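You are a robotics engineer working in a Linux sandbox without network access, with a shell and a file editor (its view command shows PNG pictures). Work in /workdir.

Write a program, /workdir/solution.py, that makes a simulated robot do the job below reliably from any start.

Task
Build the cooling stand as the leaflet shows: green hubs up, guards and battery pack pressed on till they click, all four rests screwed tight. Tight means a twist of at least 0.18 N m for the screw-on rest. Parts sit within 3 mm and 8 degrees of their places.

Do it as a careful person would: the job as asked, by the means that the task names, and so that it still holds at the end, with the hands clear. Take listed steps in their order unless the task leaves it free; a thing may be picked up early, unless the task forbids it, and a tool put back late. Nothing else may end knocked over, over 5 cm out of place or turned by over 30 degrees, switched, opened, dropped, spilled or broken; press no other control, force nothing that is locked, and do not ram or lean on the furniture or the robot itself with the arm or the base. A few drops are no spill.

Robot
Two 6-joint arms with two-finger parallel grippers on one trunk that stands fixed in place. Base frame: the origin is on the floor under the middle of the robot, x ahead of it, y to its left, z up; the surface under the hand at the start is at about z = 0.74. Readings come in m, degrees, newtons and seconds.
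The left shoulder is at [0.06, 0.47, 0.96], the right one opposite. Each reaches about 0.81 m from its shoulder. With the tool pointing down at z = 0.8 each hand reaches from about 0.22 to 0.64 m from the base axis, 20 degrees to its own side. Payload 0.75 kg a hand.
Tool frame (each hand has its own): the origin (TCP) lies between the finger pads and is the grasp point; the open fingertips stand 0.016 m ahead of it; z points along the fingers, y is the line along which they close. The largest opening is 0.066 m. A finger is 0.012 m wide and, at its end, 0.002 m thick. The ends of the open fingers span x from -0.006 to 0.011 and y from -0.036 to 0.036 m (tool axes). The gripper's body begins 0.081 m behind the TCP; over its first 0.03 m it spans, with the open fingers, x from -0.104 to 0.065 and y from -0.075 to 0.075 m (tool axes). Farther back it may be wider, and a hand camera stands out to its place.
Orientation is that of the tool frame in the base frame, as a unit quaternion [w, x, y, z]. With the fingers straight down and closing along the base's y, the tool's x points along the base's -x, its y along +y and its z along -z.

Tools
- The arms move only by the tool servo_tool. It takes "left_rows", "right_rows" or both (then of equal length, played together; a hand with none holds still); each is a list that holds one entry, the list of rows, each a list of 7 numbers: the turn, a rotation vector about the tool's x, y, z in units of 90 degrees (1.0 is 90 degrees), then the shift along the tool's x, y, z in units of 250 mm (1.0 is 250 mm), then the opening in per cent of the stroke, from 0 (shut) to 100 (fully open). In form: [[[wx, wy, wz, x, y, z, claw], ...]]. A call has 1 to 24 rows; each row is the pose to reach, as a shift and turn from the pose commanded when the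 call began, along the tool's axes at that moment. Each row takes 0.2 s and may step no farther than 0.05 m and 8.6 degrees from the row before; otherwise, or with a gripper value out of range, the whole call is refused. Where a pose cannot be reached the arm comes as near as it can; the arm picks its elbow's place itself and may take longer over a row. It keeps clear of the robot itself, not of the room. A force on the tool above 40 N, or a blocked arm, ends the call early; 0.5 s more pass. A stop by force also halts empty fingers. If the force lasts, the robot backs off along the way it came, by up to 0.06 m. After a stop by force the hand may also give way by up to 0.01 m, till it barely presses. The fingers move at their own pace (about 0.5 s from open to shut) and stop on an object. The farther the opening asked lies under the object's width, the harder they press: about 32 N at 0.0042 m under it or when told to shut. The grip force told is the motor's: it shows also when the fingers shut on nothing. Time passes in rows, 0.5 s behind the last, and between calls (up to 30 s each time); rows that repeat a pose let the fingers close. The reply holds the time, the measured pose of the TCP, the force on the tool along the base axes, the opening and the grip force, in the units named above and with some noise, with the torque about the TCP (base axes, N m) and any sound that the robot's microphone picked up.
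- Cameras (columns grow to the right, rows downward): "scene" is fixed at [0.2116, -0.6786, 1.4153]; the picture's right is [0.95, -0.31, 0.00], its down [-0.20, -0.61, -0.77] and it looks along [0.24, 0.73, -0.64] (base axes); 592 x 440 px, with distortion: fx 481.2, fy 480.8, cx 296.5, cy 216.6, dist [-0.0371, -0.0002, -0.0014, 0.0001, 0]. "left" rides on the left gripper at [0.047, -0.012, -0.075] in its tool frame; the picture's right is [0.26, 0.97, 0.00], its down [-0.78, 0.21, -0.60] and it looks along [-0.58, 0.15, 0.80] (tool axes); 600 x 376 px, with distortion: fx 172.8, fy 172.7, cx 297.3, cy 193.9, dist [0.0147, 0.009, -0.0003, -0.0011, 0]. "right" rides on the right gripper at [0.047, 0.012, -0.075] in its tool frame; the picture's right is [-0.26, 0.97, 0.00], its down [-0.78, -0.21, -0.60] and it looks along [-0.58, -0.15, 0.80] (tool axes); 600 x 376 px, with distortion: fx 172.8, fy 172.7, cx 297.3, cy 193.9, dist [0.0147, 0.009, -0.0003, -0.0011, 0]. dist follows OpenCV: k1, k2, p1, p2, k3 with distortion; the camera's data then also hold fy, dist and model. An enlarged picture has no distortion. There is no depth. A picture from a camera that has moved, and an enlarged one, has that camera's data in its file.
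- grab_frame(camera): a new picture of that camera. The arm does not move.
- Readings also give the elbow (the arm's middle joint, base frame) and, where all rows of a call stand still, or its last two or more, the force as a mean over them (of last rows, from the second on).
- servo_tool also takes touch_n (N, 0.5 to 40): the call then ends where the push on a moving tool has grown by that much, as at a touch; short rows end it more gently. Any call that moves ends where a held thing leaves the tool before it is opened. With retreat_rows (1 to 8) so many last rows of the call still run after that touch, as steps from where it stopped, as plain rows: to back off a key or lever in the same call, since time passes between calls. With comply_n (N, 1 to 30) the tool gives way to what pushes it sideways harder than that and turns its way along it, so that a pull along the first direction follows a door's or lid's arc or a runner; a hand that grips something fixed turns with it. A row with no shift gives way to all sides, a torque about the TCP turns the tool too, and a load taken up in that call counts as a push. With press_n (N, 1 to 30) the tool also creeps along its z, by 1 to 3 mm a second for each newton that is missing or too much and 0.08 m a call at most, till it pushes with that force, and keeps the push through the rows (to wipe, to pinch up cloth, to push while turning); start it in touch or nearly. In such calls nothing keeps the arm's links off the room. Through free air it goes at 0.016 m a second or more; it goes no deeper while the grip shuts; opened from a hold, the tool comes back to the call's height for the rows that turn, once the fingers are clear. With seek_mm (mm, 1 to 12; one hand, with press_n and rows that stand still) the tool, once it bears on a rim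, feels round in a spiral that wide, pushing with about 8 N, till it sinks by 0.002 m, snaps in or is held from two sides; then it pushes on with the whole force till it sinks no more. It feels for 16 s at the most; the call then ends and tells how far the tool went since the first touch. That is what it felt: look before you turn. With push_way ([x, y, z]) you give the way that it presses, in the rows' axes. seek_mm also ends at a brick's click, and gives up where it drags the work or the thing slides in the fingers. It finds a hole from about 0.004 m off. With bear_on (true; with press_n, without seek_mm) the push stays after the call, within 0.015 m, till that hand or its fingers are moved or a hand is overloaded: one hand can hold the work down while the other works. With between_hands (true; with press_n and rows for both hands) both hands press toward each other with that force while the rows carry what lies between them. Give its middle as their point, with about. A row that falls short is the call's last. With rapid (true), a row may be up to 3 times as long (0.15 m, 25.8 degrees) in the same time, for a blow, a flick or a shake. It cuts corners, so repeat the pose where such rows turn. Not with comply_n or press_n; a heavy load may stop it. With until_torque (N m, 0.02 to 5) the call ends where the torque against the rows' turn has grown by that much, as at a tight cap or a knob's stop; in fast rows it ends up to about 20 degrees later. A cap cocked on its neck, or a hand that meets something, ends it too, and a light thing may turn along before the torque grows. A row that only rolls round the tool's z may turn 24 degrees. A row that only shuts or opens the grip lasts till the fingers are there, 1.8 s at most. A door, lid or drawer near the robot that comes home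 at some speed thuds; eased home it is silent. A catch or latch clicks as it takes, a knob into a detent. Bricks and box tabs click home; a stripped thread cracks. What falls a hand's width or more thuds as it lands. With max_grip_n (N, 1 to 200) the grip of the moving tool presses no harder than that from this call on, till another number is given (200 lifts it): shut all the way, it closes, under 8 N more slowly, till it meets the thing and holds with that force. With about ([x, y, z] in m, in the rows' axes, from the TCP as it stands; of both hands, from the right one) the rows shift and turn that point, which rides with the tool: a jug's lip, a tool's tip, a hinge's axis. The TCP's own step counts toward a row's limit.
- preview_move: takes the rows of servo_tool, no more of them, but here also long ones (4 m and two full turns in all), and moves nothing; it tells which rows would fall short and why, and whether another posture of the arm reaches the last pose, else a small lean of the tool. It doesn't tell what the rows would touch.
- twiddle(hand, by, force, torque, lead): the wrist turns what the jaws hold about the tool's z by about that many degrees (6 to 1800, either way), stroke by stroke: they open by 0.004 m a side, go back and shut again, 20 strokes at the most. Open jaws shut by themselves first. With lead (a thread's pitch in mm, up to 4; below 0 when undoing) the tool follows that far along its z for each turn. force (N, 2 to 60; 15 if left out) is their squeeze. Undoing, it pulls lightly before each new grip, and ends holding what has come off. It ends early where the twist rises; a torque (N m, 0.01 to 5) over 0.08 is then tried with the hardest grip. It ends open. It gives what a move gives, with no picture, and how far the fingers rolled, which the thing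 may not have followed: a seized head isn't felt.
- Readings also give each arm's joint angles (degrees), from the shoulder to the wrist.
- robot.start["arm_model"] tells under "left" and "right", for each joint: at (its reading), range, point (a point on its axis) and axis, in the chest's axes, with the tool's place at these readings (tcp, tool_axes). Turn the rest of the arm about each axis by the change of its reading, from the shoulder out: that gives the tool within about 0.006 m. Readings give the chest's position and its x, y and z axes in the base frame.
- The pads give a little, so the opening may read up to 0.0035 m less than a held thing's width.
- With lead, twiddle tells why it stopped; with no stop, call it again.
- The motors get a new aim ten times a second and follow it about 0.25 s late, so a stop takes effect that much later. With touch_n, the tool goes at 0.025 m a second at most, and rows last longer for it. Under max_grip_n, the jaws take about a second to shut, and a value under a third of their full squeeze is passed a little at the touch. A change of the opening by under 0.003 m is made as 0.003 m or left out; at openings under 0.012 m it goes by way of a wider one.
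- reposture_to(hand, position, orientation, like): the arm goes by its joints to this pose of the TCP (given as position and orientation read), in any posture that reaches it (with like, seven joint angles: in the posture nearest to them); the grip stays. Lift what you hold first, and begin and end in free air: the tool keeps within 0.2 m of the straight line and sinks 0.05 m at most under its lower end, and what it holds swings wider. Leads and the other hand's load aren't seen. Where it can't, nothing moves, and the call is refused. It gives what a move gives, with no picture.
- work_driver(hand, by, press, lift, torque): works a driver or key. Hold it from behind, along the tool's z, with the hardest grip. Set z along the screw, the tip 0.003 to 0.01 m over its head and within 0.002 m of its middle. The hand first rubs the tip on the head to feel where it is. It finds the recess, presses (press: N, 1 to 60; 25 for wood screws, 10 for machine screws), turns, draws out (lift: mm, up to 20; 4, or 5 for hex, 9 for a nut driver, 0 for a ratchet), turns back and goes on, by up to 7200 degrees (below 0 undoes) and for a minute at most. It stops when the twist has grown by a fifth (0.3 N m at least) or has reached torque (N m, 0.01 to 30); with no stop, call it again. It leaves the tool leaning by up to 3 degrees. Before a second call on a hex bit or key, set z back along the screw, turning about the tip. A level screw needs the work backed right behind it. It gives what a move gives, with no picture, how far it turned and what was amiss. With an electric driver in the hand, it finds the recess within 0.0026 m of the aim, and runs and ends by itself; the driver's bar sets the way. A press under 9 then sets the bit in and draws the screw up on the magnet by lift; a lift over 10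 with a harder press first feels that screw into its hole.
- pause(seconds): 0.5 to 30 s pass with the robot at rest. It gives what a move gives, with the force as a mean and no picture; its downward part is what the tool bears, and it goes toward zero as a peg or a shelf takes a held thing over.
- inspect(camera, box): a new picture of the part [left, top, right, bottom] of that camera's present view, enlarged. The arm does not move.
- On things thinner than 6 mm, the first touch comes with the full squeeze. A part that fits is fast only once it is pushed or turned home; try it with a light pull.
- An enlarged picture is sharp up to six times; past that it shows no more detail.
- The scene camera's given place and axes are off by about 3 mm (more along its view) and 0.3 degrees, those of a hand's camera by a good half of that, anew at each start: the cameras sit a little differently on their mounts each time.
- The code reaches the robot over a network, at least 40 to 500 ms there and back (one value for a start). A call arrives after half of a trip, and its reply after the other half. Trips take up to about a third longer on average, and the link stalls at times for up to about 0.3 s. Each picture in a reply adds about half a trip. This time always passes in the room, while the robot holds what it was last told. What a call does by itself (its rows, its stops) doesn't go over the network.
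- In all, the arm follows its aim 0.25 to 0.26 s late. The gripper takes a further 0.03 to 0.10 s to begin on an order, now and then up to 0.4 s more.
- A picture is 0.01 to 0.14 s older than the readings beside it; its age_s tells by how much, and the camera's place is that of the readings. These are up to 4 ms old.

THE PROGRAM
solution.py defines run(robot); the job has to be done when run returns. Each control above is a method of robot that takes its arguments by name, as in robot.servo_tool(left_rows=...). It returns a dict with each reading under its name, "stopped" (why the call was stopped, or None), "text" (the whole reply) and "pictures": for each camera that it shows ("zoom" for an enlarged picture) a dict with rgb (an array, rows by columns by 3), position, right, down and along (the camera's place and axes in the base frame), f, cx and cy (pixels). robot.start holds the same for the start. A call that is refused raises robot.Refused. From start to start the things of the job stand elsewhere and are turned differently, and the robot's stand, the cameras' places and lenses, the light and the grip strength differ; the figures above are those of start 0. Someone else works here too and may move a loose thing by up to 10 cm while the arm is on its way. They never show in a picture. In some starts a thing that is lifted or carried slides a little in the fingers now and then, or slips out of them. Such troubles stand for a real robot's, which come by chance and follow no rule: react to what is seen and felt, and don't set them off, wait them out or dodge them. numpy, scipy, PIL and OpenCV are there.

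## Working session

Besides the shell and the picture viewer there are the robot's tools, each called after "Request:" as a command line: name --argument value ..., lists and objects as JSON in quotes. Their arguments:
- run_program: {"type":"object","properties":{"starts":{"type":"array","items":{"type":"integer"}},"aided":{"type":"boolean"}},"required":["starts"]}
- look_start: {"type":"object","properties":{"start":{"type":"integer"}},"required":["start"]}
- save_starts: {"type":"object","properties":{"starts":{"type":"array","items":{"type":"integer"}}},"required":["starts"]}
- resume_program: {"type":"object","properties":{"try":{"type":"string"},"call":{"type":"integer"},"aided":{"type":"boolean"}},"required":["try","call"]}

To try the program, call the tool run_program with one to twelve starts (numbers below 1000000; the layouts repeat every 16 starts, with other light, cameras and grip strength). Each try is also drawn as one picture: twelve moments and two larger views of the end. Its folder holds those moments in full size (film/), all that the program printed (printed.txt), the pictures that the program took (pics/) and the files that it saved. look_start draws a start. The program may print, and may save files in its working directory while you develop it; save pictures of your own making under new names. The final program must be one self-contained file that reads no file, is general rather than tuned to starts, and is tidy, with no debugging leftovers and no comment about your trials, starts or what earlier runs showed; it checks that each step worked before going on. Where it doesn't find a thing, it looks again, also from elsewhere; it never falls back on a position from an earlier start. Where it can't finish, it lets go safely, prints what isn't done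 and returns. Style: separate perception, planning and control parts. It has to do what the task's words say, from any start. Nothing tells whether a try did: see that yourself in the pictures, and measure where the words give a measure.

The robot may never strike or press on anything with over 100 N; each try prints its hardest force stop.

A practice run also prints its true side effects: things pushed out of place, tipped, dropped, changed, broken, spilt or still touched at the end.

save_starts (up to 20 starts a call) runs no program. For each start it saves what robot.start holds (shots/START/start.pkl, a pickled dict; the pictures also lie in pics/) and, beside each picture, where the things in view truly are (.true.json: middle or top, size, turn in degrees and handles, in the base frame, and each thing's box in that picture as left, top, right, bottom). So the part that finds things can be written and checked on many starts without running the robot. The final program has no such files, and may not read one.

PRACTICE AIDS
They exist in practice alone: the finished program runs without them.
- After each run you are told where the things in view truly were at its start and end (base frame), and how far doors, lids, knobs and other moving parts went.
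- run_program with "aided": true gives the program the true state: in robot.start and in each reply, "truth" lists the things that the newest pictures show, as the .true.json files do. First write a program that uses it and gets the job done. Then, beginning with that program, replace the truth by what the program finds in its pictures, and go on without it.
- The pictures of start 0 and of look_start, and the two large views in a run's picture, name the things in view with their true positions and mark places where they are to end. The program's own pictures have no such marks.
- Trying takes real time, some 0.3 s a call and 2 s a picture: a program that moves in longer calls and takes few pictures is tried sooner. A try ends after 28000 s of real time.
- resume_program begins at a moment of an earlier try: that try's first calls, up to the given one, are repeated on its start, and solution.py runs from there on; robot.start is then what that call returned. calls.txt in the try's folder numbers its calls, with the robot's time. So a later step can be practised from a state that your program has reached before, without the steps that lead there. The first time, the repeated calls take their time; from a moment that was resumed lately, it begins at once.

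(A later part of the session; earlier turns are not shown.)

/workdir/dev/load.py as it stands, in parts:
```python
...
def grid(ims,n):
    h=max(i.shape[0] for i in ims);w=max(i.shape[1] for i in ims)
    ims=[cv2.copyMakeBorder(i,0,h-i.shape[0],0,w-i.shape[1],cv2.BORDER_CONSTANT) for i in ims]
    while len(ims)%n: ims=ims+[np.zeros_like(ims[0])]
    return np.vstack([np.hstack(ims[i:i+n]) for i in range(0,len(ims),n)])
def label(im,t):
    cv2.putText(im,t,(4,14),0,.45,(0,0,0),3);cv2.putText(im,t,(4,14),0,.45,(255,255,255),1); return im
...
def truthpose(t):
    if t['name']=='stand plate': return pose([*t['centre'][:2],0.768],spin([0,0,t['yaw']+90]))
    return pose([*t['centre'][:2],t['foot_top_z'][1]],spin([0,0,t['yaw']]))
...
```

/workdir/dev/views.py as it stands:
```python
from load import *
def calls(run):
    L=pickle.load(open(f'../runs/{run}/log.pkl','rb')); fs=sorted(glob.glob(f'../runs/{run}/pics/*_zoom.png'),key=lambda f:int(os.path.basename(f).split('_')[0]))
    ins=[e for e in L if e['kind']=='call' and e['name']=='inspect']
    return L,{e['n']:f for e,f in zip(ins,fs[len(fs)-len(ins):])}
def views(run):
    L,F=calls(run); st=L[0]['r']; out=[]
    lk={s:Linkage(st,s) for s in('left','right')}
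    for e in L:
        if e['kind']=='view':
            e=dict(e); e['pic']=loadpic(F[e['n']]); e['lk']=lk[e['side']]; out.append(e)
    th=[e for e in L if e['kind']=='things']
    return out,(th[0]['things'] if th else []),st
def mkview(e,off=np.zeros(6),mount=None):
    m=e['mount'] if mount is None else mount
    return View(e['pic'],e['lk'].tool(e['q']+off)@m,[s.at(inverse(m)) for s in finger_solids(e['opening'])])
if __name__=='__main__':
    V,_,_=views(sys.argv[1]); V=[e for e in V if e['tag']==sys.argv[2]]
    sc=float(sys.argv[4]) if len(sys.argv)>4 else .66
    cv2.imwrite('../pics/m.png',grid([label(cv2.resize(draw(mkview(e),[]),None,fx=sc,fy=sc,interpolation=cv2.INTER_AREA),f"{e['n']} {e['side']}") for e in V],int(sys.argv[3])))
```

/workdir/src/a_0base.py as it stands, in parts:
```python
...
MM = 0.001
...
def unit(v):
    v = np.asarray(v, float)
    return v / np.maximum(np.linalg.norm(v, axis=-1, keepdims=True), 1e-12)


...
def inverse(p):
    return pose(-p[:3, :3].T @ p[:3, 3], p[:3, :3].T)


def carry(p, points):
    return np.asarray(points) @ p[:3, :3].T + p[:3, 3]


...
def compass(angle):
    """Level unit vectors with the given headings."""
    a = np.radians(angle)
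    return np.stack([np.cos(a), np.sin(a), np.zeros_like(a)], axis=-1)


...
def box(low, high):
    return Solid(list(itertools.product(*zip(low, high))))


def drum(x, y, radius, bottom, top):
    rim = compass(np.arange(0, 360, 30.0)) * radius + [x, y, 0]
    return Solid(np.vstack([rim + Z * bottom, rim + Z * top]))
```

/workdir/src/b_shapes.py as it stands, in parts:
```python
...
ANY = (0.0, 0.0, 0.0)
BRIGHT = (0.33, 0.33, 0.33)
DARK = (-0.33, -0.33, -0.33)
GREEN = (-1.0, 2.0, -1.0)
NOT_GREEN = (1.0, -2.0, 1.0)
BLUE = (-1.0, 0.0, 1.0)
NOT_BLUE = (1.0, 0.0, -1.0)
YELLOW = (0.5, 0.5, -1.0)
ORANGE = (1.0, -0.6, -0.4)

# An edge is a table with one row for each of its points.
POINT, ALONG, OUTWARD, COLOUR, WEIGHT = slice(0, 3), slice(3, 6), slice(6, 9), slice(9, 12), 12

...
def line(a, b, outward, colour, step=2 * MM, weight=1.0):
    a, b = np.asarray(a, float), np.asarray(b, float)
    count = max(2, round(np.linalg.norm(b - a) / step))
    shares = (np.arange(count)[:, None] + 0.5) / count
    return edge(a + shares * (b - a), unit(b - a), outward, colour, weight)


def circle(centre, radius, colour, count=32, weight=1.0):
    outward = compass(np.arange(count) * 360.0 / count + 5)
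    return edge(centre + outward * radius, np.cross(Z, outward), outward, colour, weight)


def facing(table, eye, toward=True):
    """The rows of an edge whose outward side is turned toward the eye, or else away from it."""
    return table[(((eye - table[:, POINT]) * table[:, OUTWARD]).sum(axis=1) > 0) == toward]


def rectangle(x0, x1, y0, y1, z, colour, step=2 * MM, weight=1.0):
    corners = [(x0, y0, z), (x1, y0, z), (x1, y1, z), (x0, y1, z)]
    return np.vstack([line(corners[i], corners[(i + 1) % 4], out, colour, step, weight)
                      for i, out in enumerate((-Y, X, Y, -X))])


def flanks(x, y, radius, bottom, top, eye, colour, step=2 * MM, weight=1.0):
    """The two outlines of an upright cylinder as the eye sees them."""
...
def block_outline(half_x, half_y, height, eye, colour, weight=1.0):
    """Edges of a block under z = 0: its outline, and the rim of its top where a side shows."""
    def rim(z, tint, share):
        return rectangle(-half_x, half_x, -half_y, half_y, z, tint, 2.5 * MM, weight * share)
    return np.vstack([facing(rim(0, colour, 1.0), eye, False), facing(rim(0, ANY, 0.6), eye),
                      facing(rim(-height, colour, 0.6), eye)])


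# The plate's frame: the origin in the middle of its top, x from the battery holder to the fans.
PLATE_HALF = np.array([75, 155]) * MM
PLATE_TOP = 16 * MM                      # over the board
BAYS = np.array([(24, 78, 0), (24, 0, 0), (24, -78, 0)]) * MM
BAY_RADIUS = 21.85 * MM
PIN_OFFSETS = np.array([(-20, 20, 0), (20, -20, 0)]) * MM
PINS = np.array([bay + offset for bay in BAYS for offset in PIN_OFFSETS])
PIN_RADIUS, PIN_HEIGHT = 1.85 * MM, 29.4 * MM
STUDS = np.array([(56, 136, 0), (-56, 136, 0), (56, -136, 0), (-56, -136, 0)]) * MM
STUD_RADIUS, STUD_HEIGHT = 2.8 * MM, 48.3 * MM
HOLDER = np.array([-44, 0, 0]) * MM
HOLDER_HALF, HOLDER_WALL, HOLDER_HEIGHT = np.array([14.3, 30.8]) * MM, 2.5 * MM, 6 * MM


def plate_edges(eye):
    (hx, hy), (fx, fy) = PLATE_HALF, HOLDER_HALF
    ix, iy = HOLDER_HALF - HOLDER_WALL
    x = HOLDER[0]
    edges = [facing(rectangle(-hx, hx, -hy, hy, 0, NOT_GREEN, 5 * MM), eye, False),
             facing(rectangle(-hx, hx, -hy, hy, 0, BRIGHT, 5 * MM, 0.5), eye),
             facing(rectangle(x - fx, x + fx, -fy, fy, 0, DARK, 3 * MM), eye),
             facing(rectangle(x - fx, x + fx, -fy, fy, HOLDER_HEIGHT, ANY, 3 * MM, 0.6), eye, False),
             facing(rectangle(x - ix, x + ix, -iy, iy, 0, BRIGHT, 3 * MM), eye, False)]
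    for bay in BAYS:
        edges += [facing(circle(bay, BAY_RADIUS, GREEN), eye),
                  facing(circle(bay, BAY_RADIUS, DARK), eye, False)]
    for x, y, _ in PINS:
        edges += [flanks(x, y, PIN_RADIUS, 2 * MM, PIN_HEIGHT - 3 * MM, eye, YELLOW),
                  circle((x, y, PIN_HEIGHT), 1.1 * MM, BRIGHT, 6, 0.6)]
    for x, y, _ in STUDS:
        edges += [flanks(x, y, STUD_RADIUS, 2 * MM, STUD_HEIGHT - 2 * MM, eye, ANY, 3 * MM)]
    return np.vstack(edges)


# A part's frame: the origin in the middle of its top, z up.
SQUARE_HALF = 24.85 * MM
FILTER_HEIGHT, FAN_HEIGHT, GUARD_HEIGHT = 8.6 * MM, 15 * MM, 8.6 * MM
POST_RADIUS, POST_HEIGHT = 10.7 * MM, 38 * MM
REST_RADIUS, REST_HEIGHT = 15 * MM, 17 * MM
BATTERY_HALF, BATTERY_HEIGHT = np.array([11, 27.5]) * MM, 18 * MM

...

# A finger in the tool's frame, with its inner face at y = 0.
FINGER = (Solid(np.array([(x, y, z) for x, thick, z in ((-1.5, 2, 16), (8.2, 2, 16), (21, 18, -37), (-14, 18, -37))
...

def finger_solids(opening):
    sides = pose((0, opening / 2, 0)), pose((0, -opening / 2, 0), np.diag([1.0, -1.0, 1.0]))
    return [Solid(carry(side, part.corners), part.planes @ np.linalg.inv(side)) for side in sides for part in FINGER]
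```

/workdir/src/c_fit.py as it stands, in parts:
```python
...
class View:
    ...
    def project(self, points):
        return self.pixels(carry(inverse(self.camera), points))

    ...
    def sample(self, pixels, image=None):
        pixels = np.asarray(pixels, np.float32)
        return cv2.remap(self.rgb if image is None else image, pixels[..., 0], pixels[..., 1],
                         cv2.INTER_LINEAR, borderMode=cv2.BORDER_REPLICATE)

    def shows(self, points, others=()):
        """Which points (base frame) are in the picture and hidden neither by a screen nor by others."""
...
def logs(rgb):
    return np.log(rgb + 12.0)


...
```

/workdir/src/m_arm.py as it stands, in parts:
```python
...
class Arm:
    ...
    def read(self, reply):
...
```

```bash
cd /workdir && python3 - <<'E'
s=open('src/b_shapes.py').read()
head=s[:s.index("# The plate's frame")]
head=head.replace("ORANGE = (1.0, -0.6, -0.4)\n","ORANGE = (1.0, -0.6, -0.4)\nNOT_ORANGE = (-1.0, 0.6, 0.4)\nPALE = (1.3, -0.8, 0.0)\n")
body='''# The plate's frame: the origin in the middle of its top, x from the battery holder to the fans.
TABLE_TOP, BOARD_HEIGHT, PLATE_HEIGHT = 0.74, 12 * MM, 16 * MM
BOARD_TOP = TABLE_TOP + BOARD_HEIGHT
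PLATE_TOP = BOARD_TOP + PLATE_HEIGHT
PLATE_HALF = np.array([75, 155]) * MM
BAYS = np.array([(24, 78, 0), (24, 0, 0), (24, -78, 0)]) * MM
BAY_RADIUS = 21.8 * MM
PINS = np.array([bay + np.array([-way, way, 0]) * 20 * MM for bay in BAYS for way in (1, -1)])
PIN_RADIUS, PIN_HEIGHT = 1.8 * MM, 29.2 * MM
STUDS = np.array([(56, -136, 0), (56, 136, 0), (-56, -136, 0), (-56, 136, 0)]) * MM
STUD_RADIUS, STUD_HEIGHT = 2.8 * MM, 48.1 * MM
HOLDER = np.array([-45, 0, 0]) * MM
HOLDER_HALF, HOLDER_WALL, HOLDER_HEIGHT = np.array([14.4, 31.25]) * MM, 2.75 * MM, 6.4 * MM


def plate_edges(eye):
    def frame(centre, half, z, colour, step, weight=1.0):
        return rectangle(centre[0] - half[0], centre[0] + half[0], -half[1], half[1], z, colour, step * MM, weight)

    edges = [facing(frame(Z, PLATE_HALF, 0, NOT_GREEN, 5), eye, False),
             facing(frame(Z, PLATE_HALF, 0, BRIGHT, 5, 0.5), eye),
             facing(frame(HOLDER, HOLDER_HALF, 0, DARK, 3), eye),
             facing(frame(HOLDER, HOLDER_HALF, HOLDER_HEIGHT, BRIGHT, 3), eye),
             facing(frame(HOLDER, HOLDER_HALF - HOLDER_WALL, 0, BRIGHT, 3), eye, False),
             facing(frame(HOLDER, HOLDER_HALF - HOLDER_WALL, HOLDER_HEIGHT, DARK, 3), eye, False)]
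    for bay in BAYS:
        edges += [facing(circle(bay, BAY_RADIUS, GREEN), eye), facing(circle(bay, BAY_RADIUS, DARK), eye, False)]
    for x, y, _ in PINS:
        edges += [flanks(x, y, PIN_RADIUS, 2 * MM, PIN_HEIGHT - 3 * MM, eye, YELLOW),
                  circle((x, y, PIN_HEIGHT), 1.1 * MM, BRIGHT, 6, 0.6)]
    for x, y, _ in STUDS:
        edges += [flanks(x, y, STUD_RADIUS, 2 * MM, STUD_HEIGHT - 2 * MM, eye, ANY, 3 * MM),
                  circle((x, y, STUD_HEIGHT), 2 * MM, BRIGHT, 8)]
    return np.vstack(edges)


# A part's frame: the origin in the middle of its top, z up.
SQUARE_HALF = 24.85 * MM
FILTER_HEIGHT, FAN_HEIGHT, GUARD_HEIGHT = 8.7 * MM, 15 * MM, 8.7 * MM
POST_RADIUS, POST_HEIGHT = 11 * MM, 38 * MM
REST_RADIUS, REST_HEIGHT = 15 * MM, 17 * MM
CAP_RADIUS, CAP_HEIGHT = 13.5 * MM, 4 * MM
BATTERY_HALF, BATTERY_HEIGHT = np.array([11.1, 28]) * MM, 21 * MM


def corner_holes():
    return np.vstack([circle((x, y, 0), 2.5 * MM, DARK, 10)
                      for x, y in itertools.product((-20 * MM, 20 * MM), repeat=2)])


def filter_edges(eye):
    return np.vstack([block_outline(SQUARE_HALF, SQUARE_HALF, FILTER_HEIGHT, eye, BLUE),
                      corner_holes(), circle((0, 0, 0), 21.1 * MM, NOT_BLUE, 40)])


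def fan_edges(eye):
    return np.vstack([block_outline(SQUARE_HALF, SQUARE_HALF, FAN_HEIGHT, eye, ANY),
                      corner_holes(), circle((0, 0, 0), 23.7 * MM, ANY, 32, 0.6),
                      circle((0, 0, 0), 8.4 * MM, GREEN, 32)])


def guard_edges(eye):
    rings = [facing(circle((0, 0, 0), r * MM, BRIGHT, 24, 0.6), eye, False) for r in (5.4, 10.2, 14.8, 19.4)]
    return np.vstack([block_outline(SQUARE_HALF, SQUARE_HALF, GUARD_HEIGHT, eye, BRIGHT),
                      corner_holes(), circle((0, 0, 0), 23.4 * MM, DARK, 36), *rings])


def post_edges(eye):
    """The post is a mirror: its sides show faintly while it stands, and its ends while it lies."""
    rim = POST_RADIUS - 0.7 * MM
    if eye[2] > 0.35 * np.linalg.norm(eye):
        return np.vstack([circle((0, 0, 0), rim, PALE, 36), circle((0, 0, 0), 4.07 * MM, DARK, 16),
                          flanks(0, 0, POST_RADIUS, MM - POST_HEIGHT, -2 * MM, eye, ANY, 3 * MM, 0.3),
                          facing(circle((0, 0, -POST_HEIGHT), POST_RADIUS, ANY, 24, 0.4), eye)])
    edges = [flanks(0, 0, POST_RADIUS, MM - POST_HEIGHT, -MM, eye, ANY)]
    for z, way in ((0, 1), (-POST_HEIGHT, -1)):
        end = circle((0, 0, z), rim, ANY, 28)
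        edges.append(end if (eye[2] - z) * way > 0 else facing(end, eye))
    return np.vstack(edges)


def rest_edges(eye):
    return np.vstack([facing(circle((0, 0, -1.2 * MM), CAP_RADIUS, DARK, 40), eye, False),
                      facing(circle((0, 0, 0), 12 * MM, BRIGHT, 40, 0.5), eye),
                      facing(circle((0, 0, -CAP_HEIGHT), CAP_RADIUS, NOT_ORANGE, 40), eye),
                      flanks(0, 0, REST_RADIUS, MM - REST_HEIGHT, -CAP_HEIGHT - MM, eye, ORANGE, 1.5 * MM, 0.5),
                      facing(circle((0, 0, -REST_HEIGHT), 14.3 * MM, ORANGE, 30, 0.5), eye)])


def battery_edges(eye):
    """A bar with rounded edges: a yellow sleeve between two black caps."""
    (half, end), sleeve, round_off = BATTERY_HALF, 23.5 * MM, 2.7 * MM
    outward = compass(np.arange(3.75, 360, 7.5))[:, [0, 2, 1]]
    section = (np.sign(outward) * [half - round_off, 0, BATTERY_HEIGHT / 2 - round_off]
               + outward * round_off - Z * BATTERY_HEIGHT / 2)
    front = ((eye - section) * outward).sum(axis=1) > 0
    edges = [line(section[i] - Y * (sleeve - MM), section[i] + Y * (sleeve - MM), outward[i], YELLOW)
             for i in np.flatnonzero(front != np.roll(front, 1))]
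    for way, normal in itertools.product((Y, -Y), (X, Z, -X, -Z)):
        middle = normal * [half, 0, BATTERY_HEIGHT / 2] - Z * BATTERY_HEIGHT / 2
        across = np.cross(normal, Y) * [half - round_off, 0, BATTERY_HEIGHT / 2 - round_off]
        side_shows, end_shows = (eye - middle) @ normal > 0, eye @ way > end
        if side_shows:
            edges.append(line(middle + way * sleeve - across, middle + way * sleeve + across, way, YELLOW))
        if side_shows != end_shows:
            corner = middle + way * end - (way + normal) * 0.65 * MM
            edges.append(line(corner - across, corner + across, normal if end_shows else way, DARK, weight=0.7))
    return np.vstack(edges)


@dataclass(frozen=True, eq=False)
class Shape:
    name: str
    edges: callable
    solids: tuple
    half: tuple             # of its extent along x and y
    height: float
    period: float           # the least turn about z that leaves it the same; 0 if it is round

    @property
    def middle(self):
        return -Z * self.height / 2


def block(name, edges, half, height, period, extras=()):
    return Shape(name, edges, (box((-half[0], -half[1], -height), (half[0], half[1], 0)), *extras),
                 tuple(half), height, period)


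PLATE = block("plate", plate_edges, PLATE_HALF, 6 * MM, 360,
              [drum(x, y, PIN_RADIUS, 0, PIN_HEIGHT - 2 * MM) for x, y, _ in PINS]
              + [drum(x, y, STUD_RADIUS, 0, STUD_HEIGHT - MM) for x, y, _ in STUDS])
FILTER = block("dust filter", filter_edges, [SQUARE_HALF] * 2, FILTER_HEIGHT, 90)
FAN = block("fan", fan_edges, [SQUARE_HALF] * 2, FAN_HEIGHT, 90)
GUARD = block("finger guard", guard_edges, [SQUARE_HALF] * 2, GUARD_HEIGHT, 90)
BATTERY = Shape("battery pack", battery_edges,
                (box(np.r_[0.8 * MM - BATTERY_HALF, 0.8 * MM - BATTERY_HEIGHT], np.r_[BATTERY_HALF, 0] - 0.8 * MM),),
                tuple(BATTERY_HALF), BATTERY_HEIGHT, 180)
POST = Shape("spacer post", post_edges, (drum(0, 0, POST_RADIUS, -POST_HEIGHT, 0),),
             (POST_RADIUS,) * 2, POST_HEIGHT, 0)
REST = Shape("screw-on rest", rest_edges,
             (drum(0, 0, CAP_RADIUS, -CAP_HEIGHT, -MM), drum(0, 0, REST_RADIUS - MM, -REST_HEIGHT, -CAP_HEIGHT)),
             (REST_RADIUS,) * 2, REST_HEIGHT, 0)

'''
tail=s[s.index("# A finger in the tool's frame"):]
tail=tail.replace('''

def finger_solids''','''BODY = (box(np.array([-104, -75, -170]) * MM, np.array([65, 75, -81]) * MM),
        box(np.array([28, -32, -100]) * MM, np.array([68, 32, -66]) * MM))


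def finger_solids''').replace("MM))\nBODY","MM))\nBODY")
open('src/b_shapes.py','w').write(head+body+tail)
E
tail -16 src/b_shapes.py; grep -o '"sound[^,]*,' -r runs/008_start0/*.txt | head -2; python3 - <<'E'
import pickle
L=pickle.load(open('/workdir/runs/016_start1/log.pkl','rb'))
e=[e for e in L if e['kind']=='call'][0]; print(e['r'].keys()); print(e['r']['text'])
E
```

```text
REST = Shape("screw-on rest", rest_edges,
             (drum(0, 0, CAP_RADIUS, -CAP_HEIGHT, -MM), drum(0, 0, REST_RADIUS - MM, -REST_HEIGHT, -CAP_HEIGHT)),
             (REST_RADIUS,) * 2, REST_HEIGHT, 0)

# A finger in the tool's frame, with its inner face at y = 0.
FINGER = (Solid(np.array([(x, y, z) for x, thick, z in ((-1.5, 2, 16), (8.2, 2, 16), (21, 18, -37), (-14, 18, -37))
                          for y in (0, thick)]) * MM),
          Solid(np.array([(x, y, z) for y in (0, 25) for x, z in (
              (21, -37), (28.5, -47), (29, -55), (20, -72), (-18, -72), (-18, -55), (-14, -37))]) * MM))
BODY = (box(np.array([-104, -75, -170]) * MM, np.array([65, 75, -81]) * MM),
        box(np.array([28, -32, -100]) * MM, np.array([68, 32, -66]) * MM))


def finger_solids(opening):
    sides = pose((0, opening / 2, 0)), pose((0, -opening / 2, 0), np.diag([1.0, -1.0, 1.0]))
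    return [Solid(carry(side, part.corners), part.planes @ np.linalg.inv(side)) for side in sides for part in FINGER]
dict_keys(['stopped', 'text', 'clock', 'left_position', 'left_orientation', 'left_wrist_force', 'left_torque', 'left_opening', 'left_grip_force', 'left_joint angles', 'left_elbow', 'right_position', 'right_orientation', 'right_wrist_force', 'right_torque', 'right_opening', 'right_grip_force', 'right_joint angles', 'right_elbow', "right joints allow a turn about the tool's z of", 'chest position', 'chest axes', 'truth'])
clock: 4.1
left_position: [0.3154, 0.2751, 1.087]
left_orientation: [-0.004, 0.001, 1.0, 0.004]
left_wrist_force: [1.6, -1.1, 1.6]
left_torque: [0.1, 0.12, -0.01]
left_opening: 0.066
left_grip_force: 0.1
left_joint angles: [37.4, -6.6, 0.0, 92.4, -0.1, 94.9, 37.2]
left_elbow: [0.08, 0.455, 1.265]
right_position: [0.2709, -0.5015, 1.0007]
right_orientation: [0.003, 0.0, 1.0, -0.002]
right_wrist_force: [6.0, -0.8, 2.8]
right_torque: [-0.07, 0.12, -0.02]
right_opening: 0.066
right_grip_force: 0.1
right_joint angles: [-8.3, -27.0, 0.0, 127.3, -0.2, 79.3, -8.4]
right_elbow: [-0.0219, -0.4578, 1.2538]
right joints allow a turn about the tool's z of: [180.0, -160.0]
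chest position: [0.0, 0.0001, 0.9599]
chest axes: [[1.0, 0.0, 0.0], [0.0, 1.0, 0.0], [0.0, 0.0, 1.0]]
```

```bash
cd /workdir/dev && cat > top0.py <<'E'
from views import *
ims=[]
for run in sys.argv[1:]:
    A,PL,S,P0=pickle.load(open(f'cal_{run}.pkl','rb')); V,th,st=views(run)
    xs,ys=np.meshgrid(np.arange(.85,.2,-.0015),np.arange(.75,-.5,-.0015),indexing='ij'); pts=np.c_[xs.ravel(),ys.ravel(),np.full(xs.size,.752)]
    best=np.zeros(len(pts)); im=np.zeros((len(pts),3),np.float32)
    for e in V:
        if e['tag']!='survey': continue
        off,dm=A[e['side']]; v=mkview(e,off,e['mount']@dm); d=v.camera[:3,3]-pts; w=d[:,2]/np.linalg.norm(d,axis=1)**2*v.shows(pts); c=v.sample(v.project(pts).reshape(*xs.shape,2)).reshape(-1,3)
        k=w>best; im[k]=c[k]; best[k]=w[k]
    ims.append(label(im.reshape(*xs.shape,3)[:,:,::-1].astype(np.uint8).copy(),run))
cv2.imwrite('../pics/m.png',grid(ims,2))
E
python3 top0.py 017_start4 017_start8 017_start13 017_start15
```

```text
(no output)
```

View /workdir/pics/m.png

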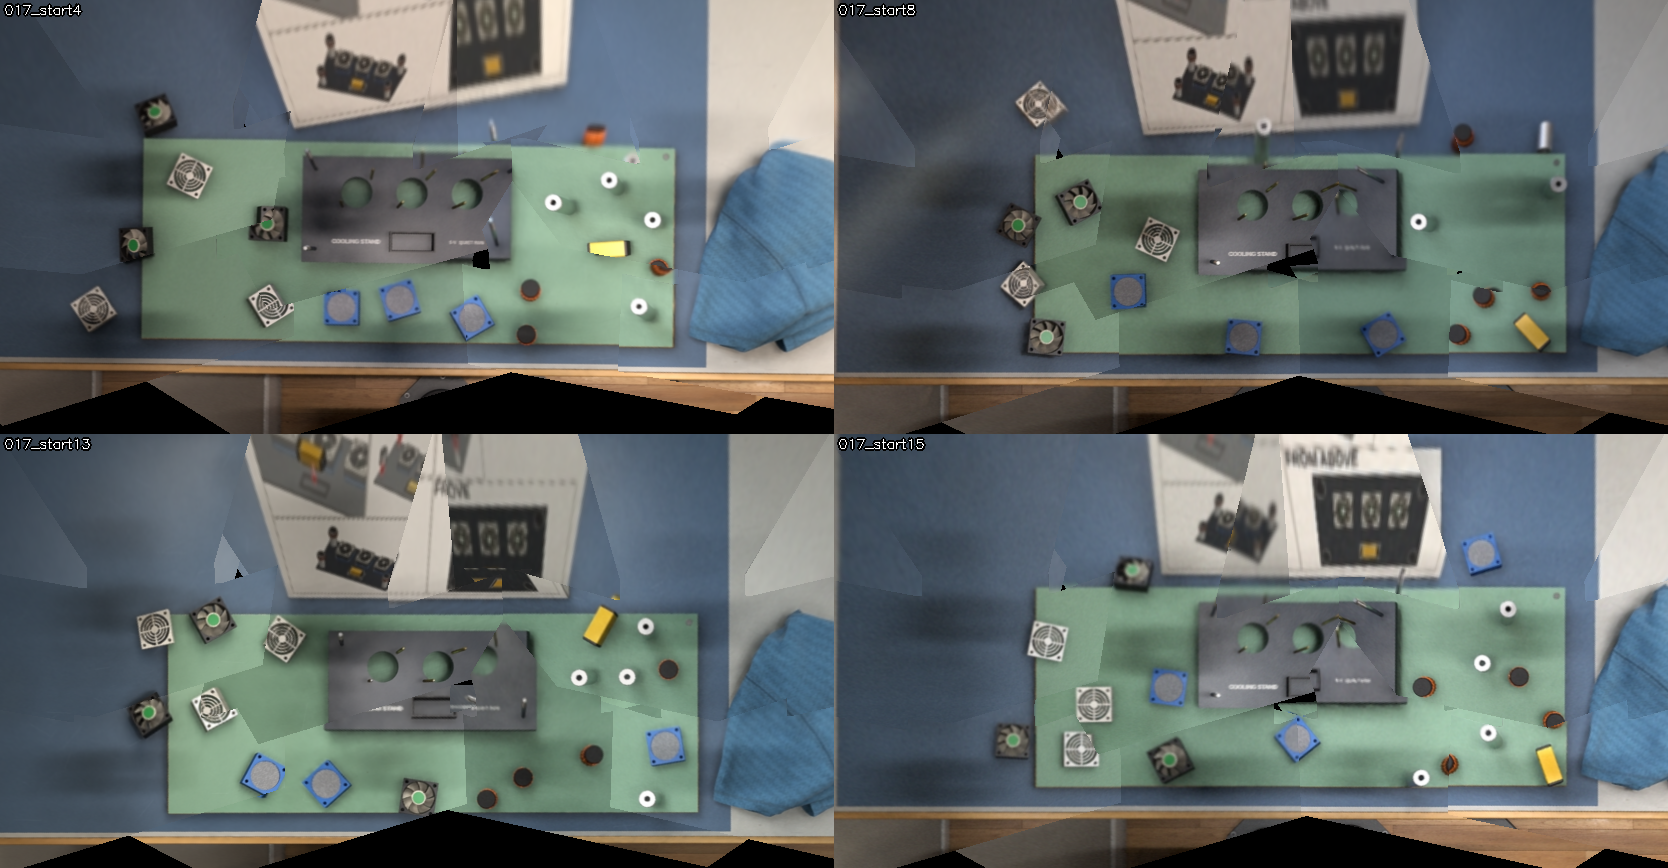

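```bash
cd /workdir/dev && cat > col0.py <<'E'
from views import *
RUNS=['016_start1']+[f'017_start{i}' for i in(4,7,8,9,13,15)]
C={}
for run in RUNS:
    A,PL,S,P0=pickle.load(open(f'cal_{run}.pkl','rb')); V,th,st=views(run); E=PL@inverse(P0)
    for e in V:
        if e['tag']!='survey': continue
        off,dm=A[e['side']]; v=mkview(e,off,e['mount']@dm)
        def add(k,pts,f=np.median):
            pts=np.atleast_2d(pts)
            if not v.shows(pts).all() or np.linalg.norm(pts[0]-v.camera[:3,3])>.36: return
            t=logs(v.sample(v.project(pts)[None])[0]); C.setdefault(k,[]).append([*f(np.c_[t[:,0]-t[:,1],t[:,2]-t[:,1],t[:,1]],axis=0)])
        for t in th:
            if t['tilt'] or 'plate' in t['name']: continue
            p=E@truthpose(t); n=t['name'].split()[-1]; ring=lambda r,z=0,k=8:carry(p,compass(np.arange(k)*360/k+(45 if k==4 else 0))*r*MM+Z*z*MM)
            if n=='filter': add(n,ring(24,0,4))
            if n=='fan': add('hub',ring(3))
            if n=='guard': add(n,ring(2))
            if n=='post': add(n,ring(7))
            if n=='rest': add('cap',ring(5)); d=unit((v.camera[:3,3]-p[:3,3])*[1,1,0]); add('knurl',p[:3,3]+d*.0145-Z*.009)
        for y in(-.2,0,.2): add('board',carry(PL,[(-.19,y+k*.03,-.016) for k in range(-2,3)]))
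        for y in(.52,.6): add('mat',carry(PL,[(-.1+k*.03,y,-.028) for k in range(-2,3)]))
        for y in(-.04,.04): add('plate',carry(PL,[(-.01,y+k*.01,0) for k in range(-2,3)]))
for k,a in C.items(): print(k.ljust(7),len(a),*[np.percentile(np.array(a)[:,j],[2,50,98]) for j in range(3)])
E
python3 col0.py; cd .. ; python3 - <<'E'
import cv2,numpy as np
a=[cv2.imread(f'shots/{s}/pics/000_scene.png') for s in(0,7,11)]
cv2.imwrite('pics/m.png',np.hstack(a))
E
```

```text
hub     18 [-0.94 -0.67 -0.32] [-0.68 -0.51 -0.25] [4.85 5.05 5.33]
guard   29 [0.   0.03 0.08] [-0.11 -0.05 -0.01] [5.09 5.41 5.58]
mat     7 [-0.15 -0.12 -0.09] [0.06 0.12 0.14] [4.36 4.45 4.61]
filter  35 [-0.48 -0.35 -0.25] [0.33 0.38 0.46] [4.49 4.86 5.03]
plate   27 [-0.06 -0.    0.03] [-0.04  0.04  0.11] [4.45 4.7  4.96]
board   30 [-0.27 -0.19 -0.16] [-0.22 -0.16 -0.11] [4.7  5.07 5.29]
post    37 [-0.05  0.    0.04] [-0.05 -0.    0.02] [5.06 5.54 5.59]
cap     21 [-0.05  0.02  0.06] [-0.03 -0.01  0.04] [4.02 4.29 4.48]
knurl   24 [-0.04  0.37  0.65] [-0.73 -0.44 -0.06] [3.87 4.2  4.91]
```

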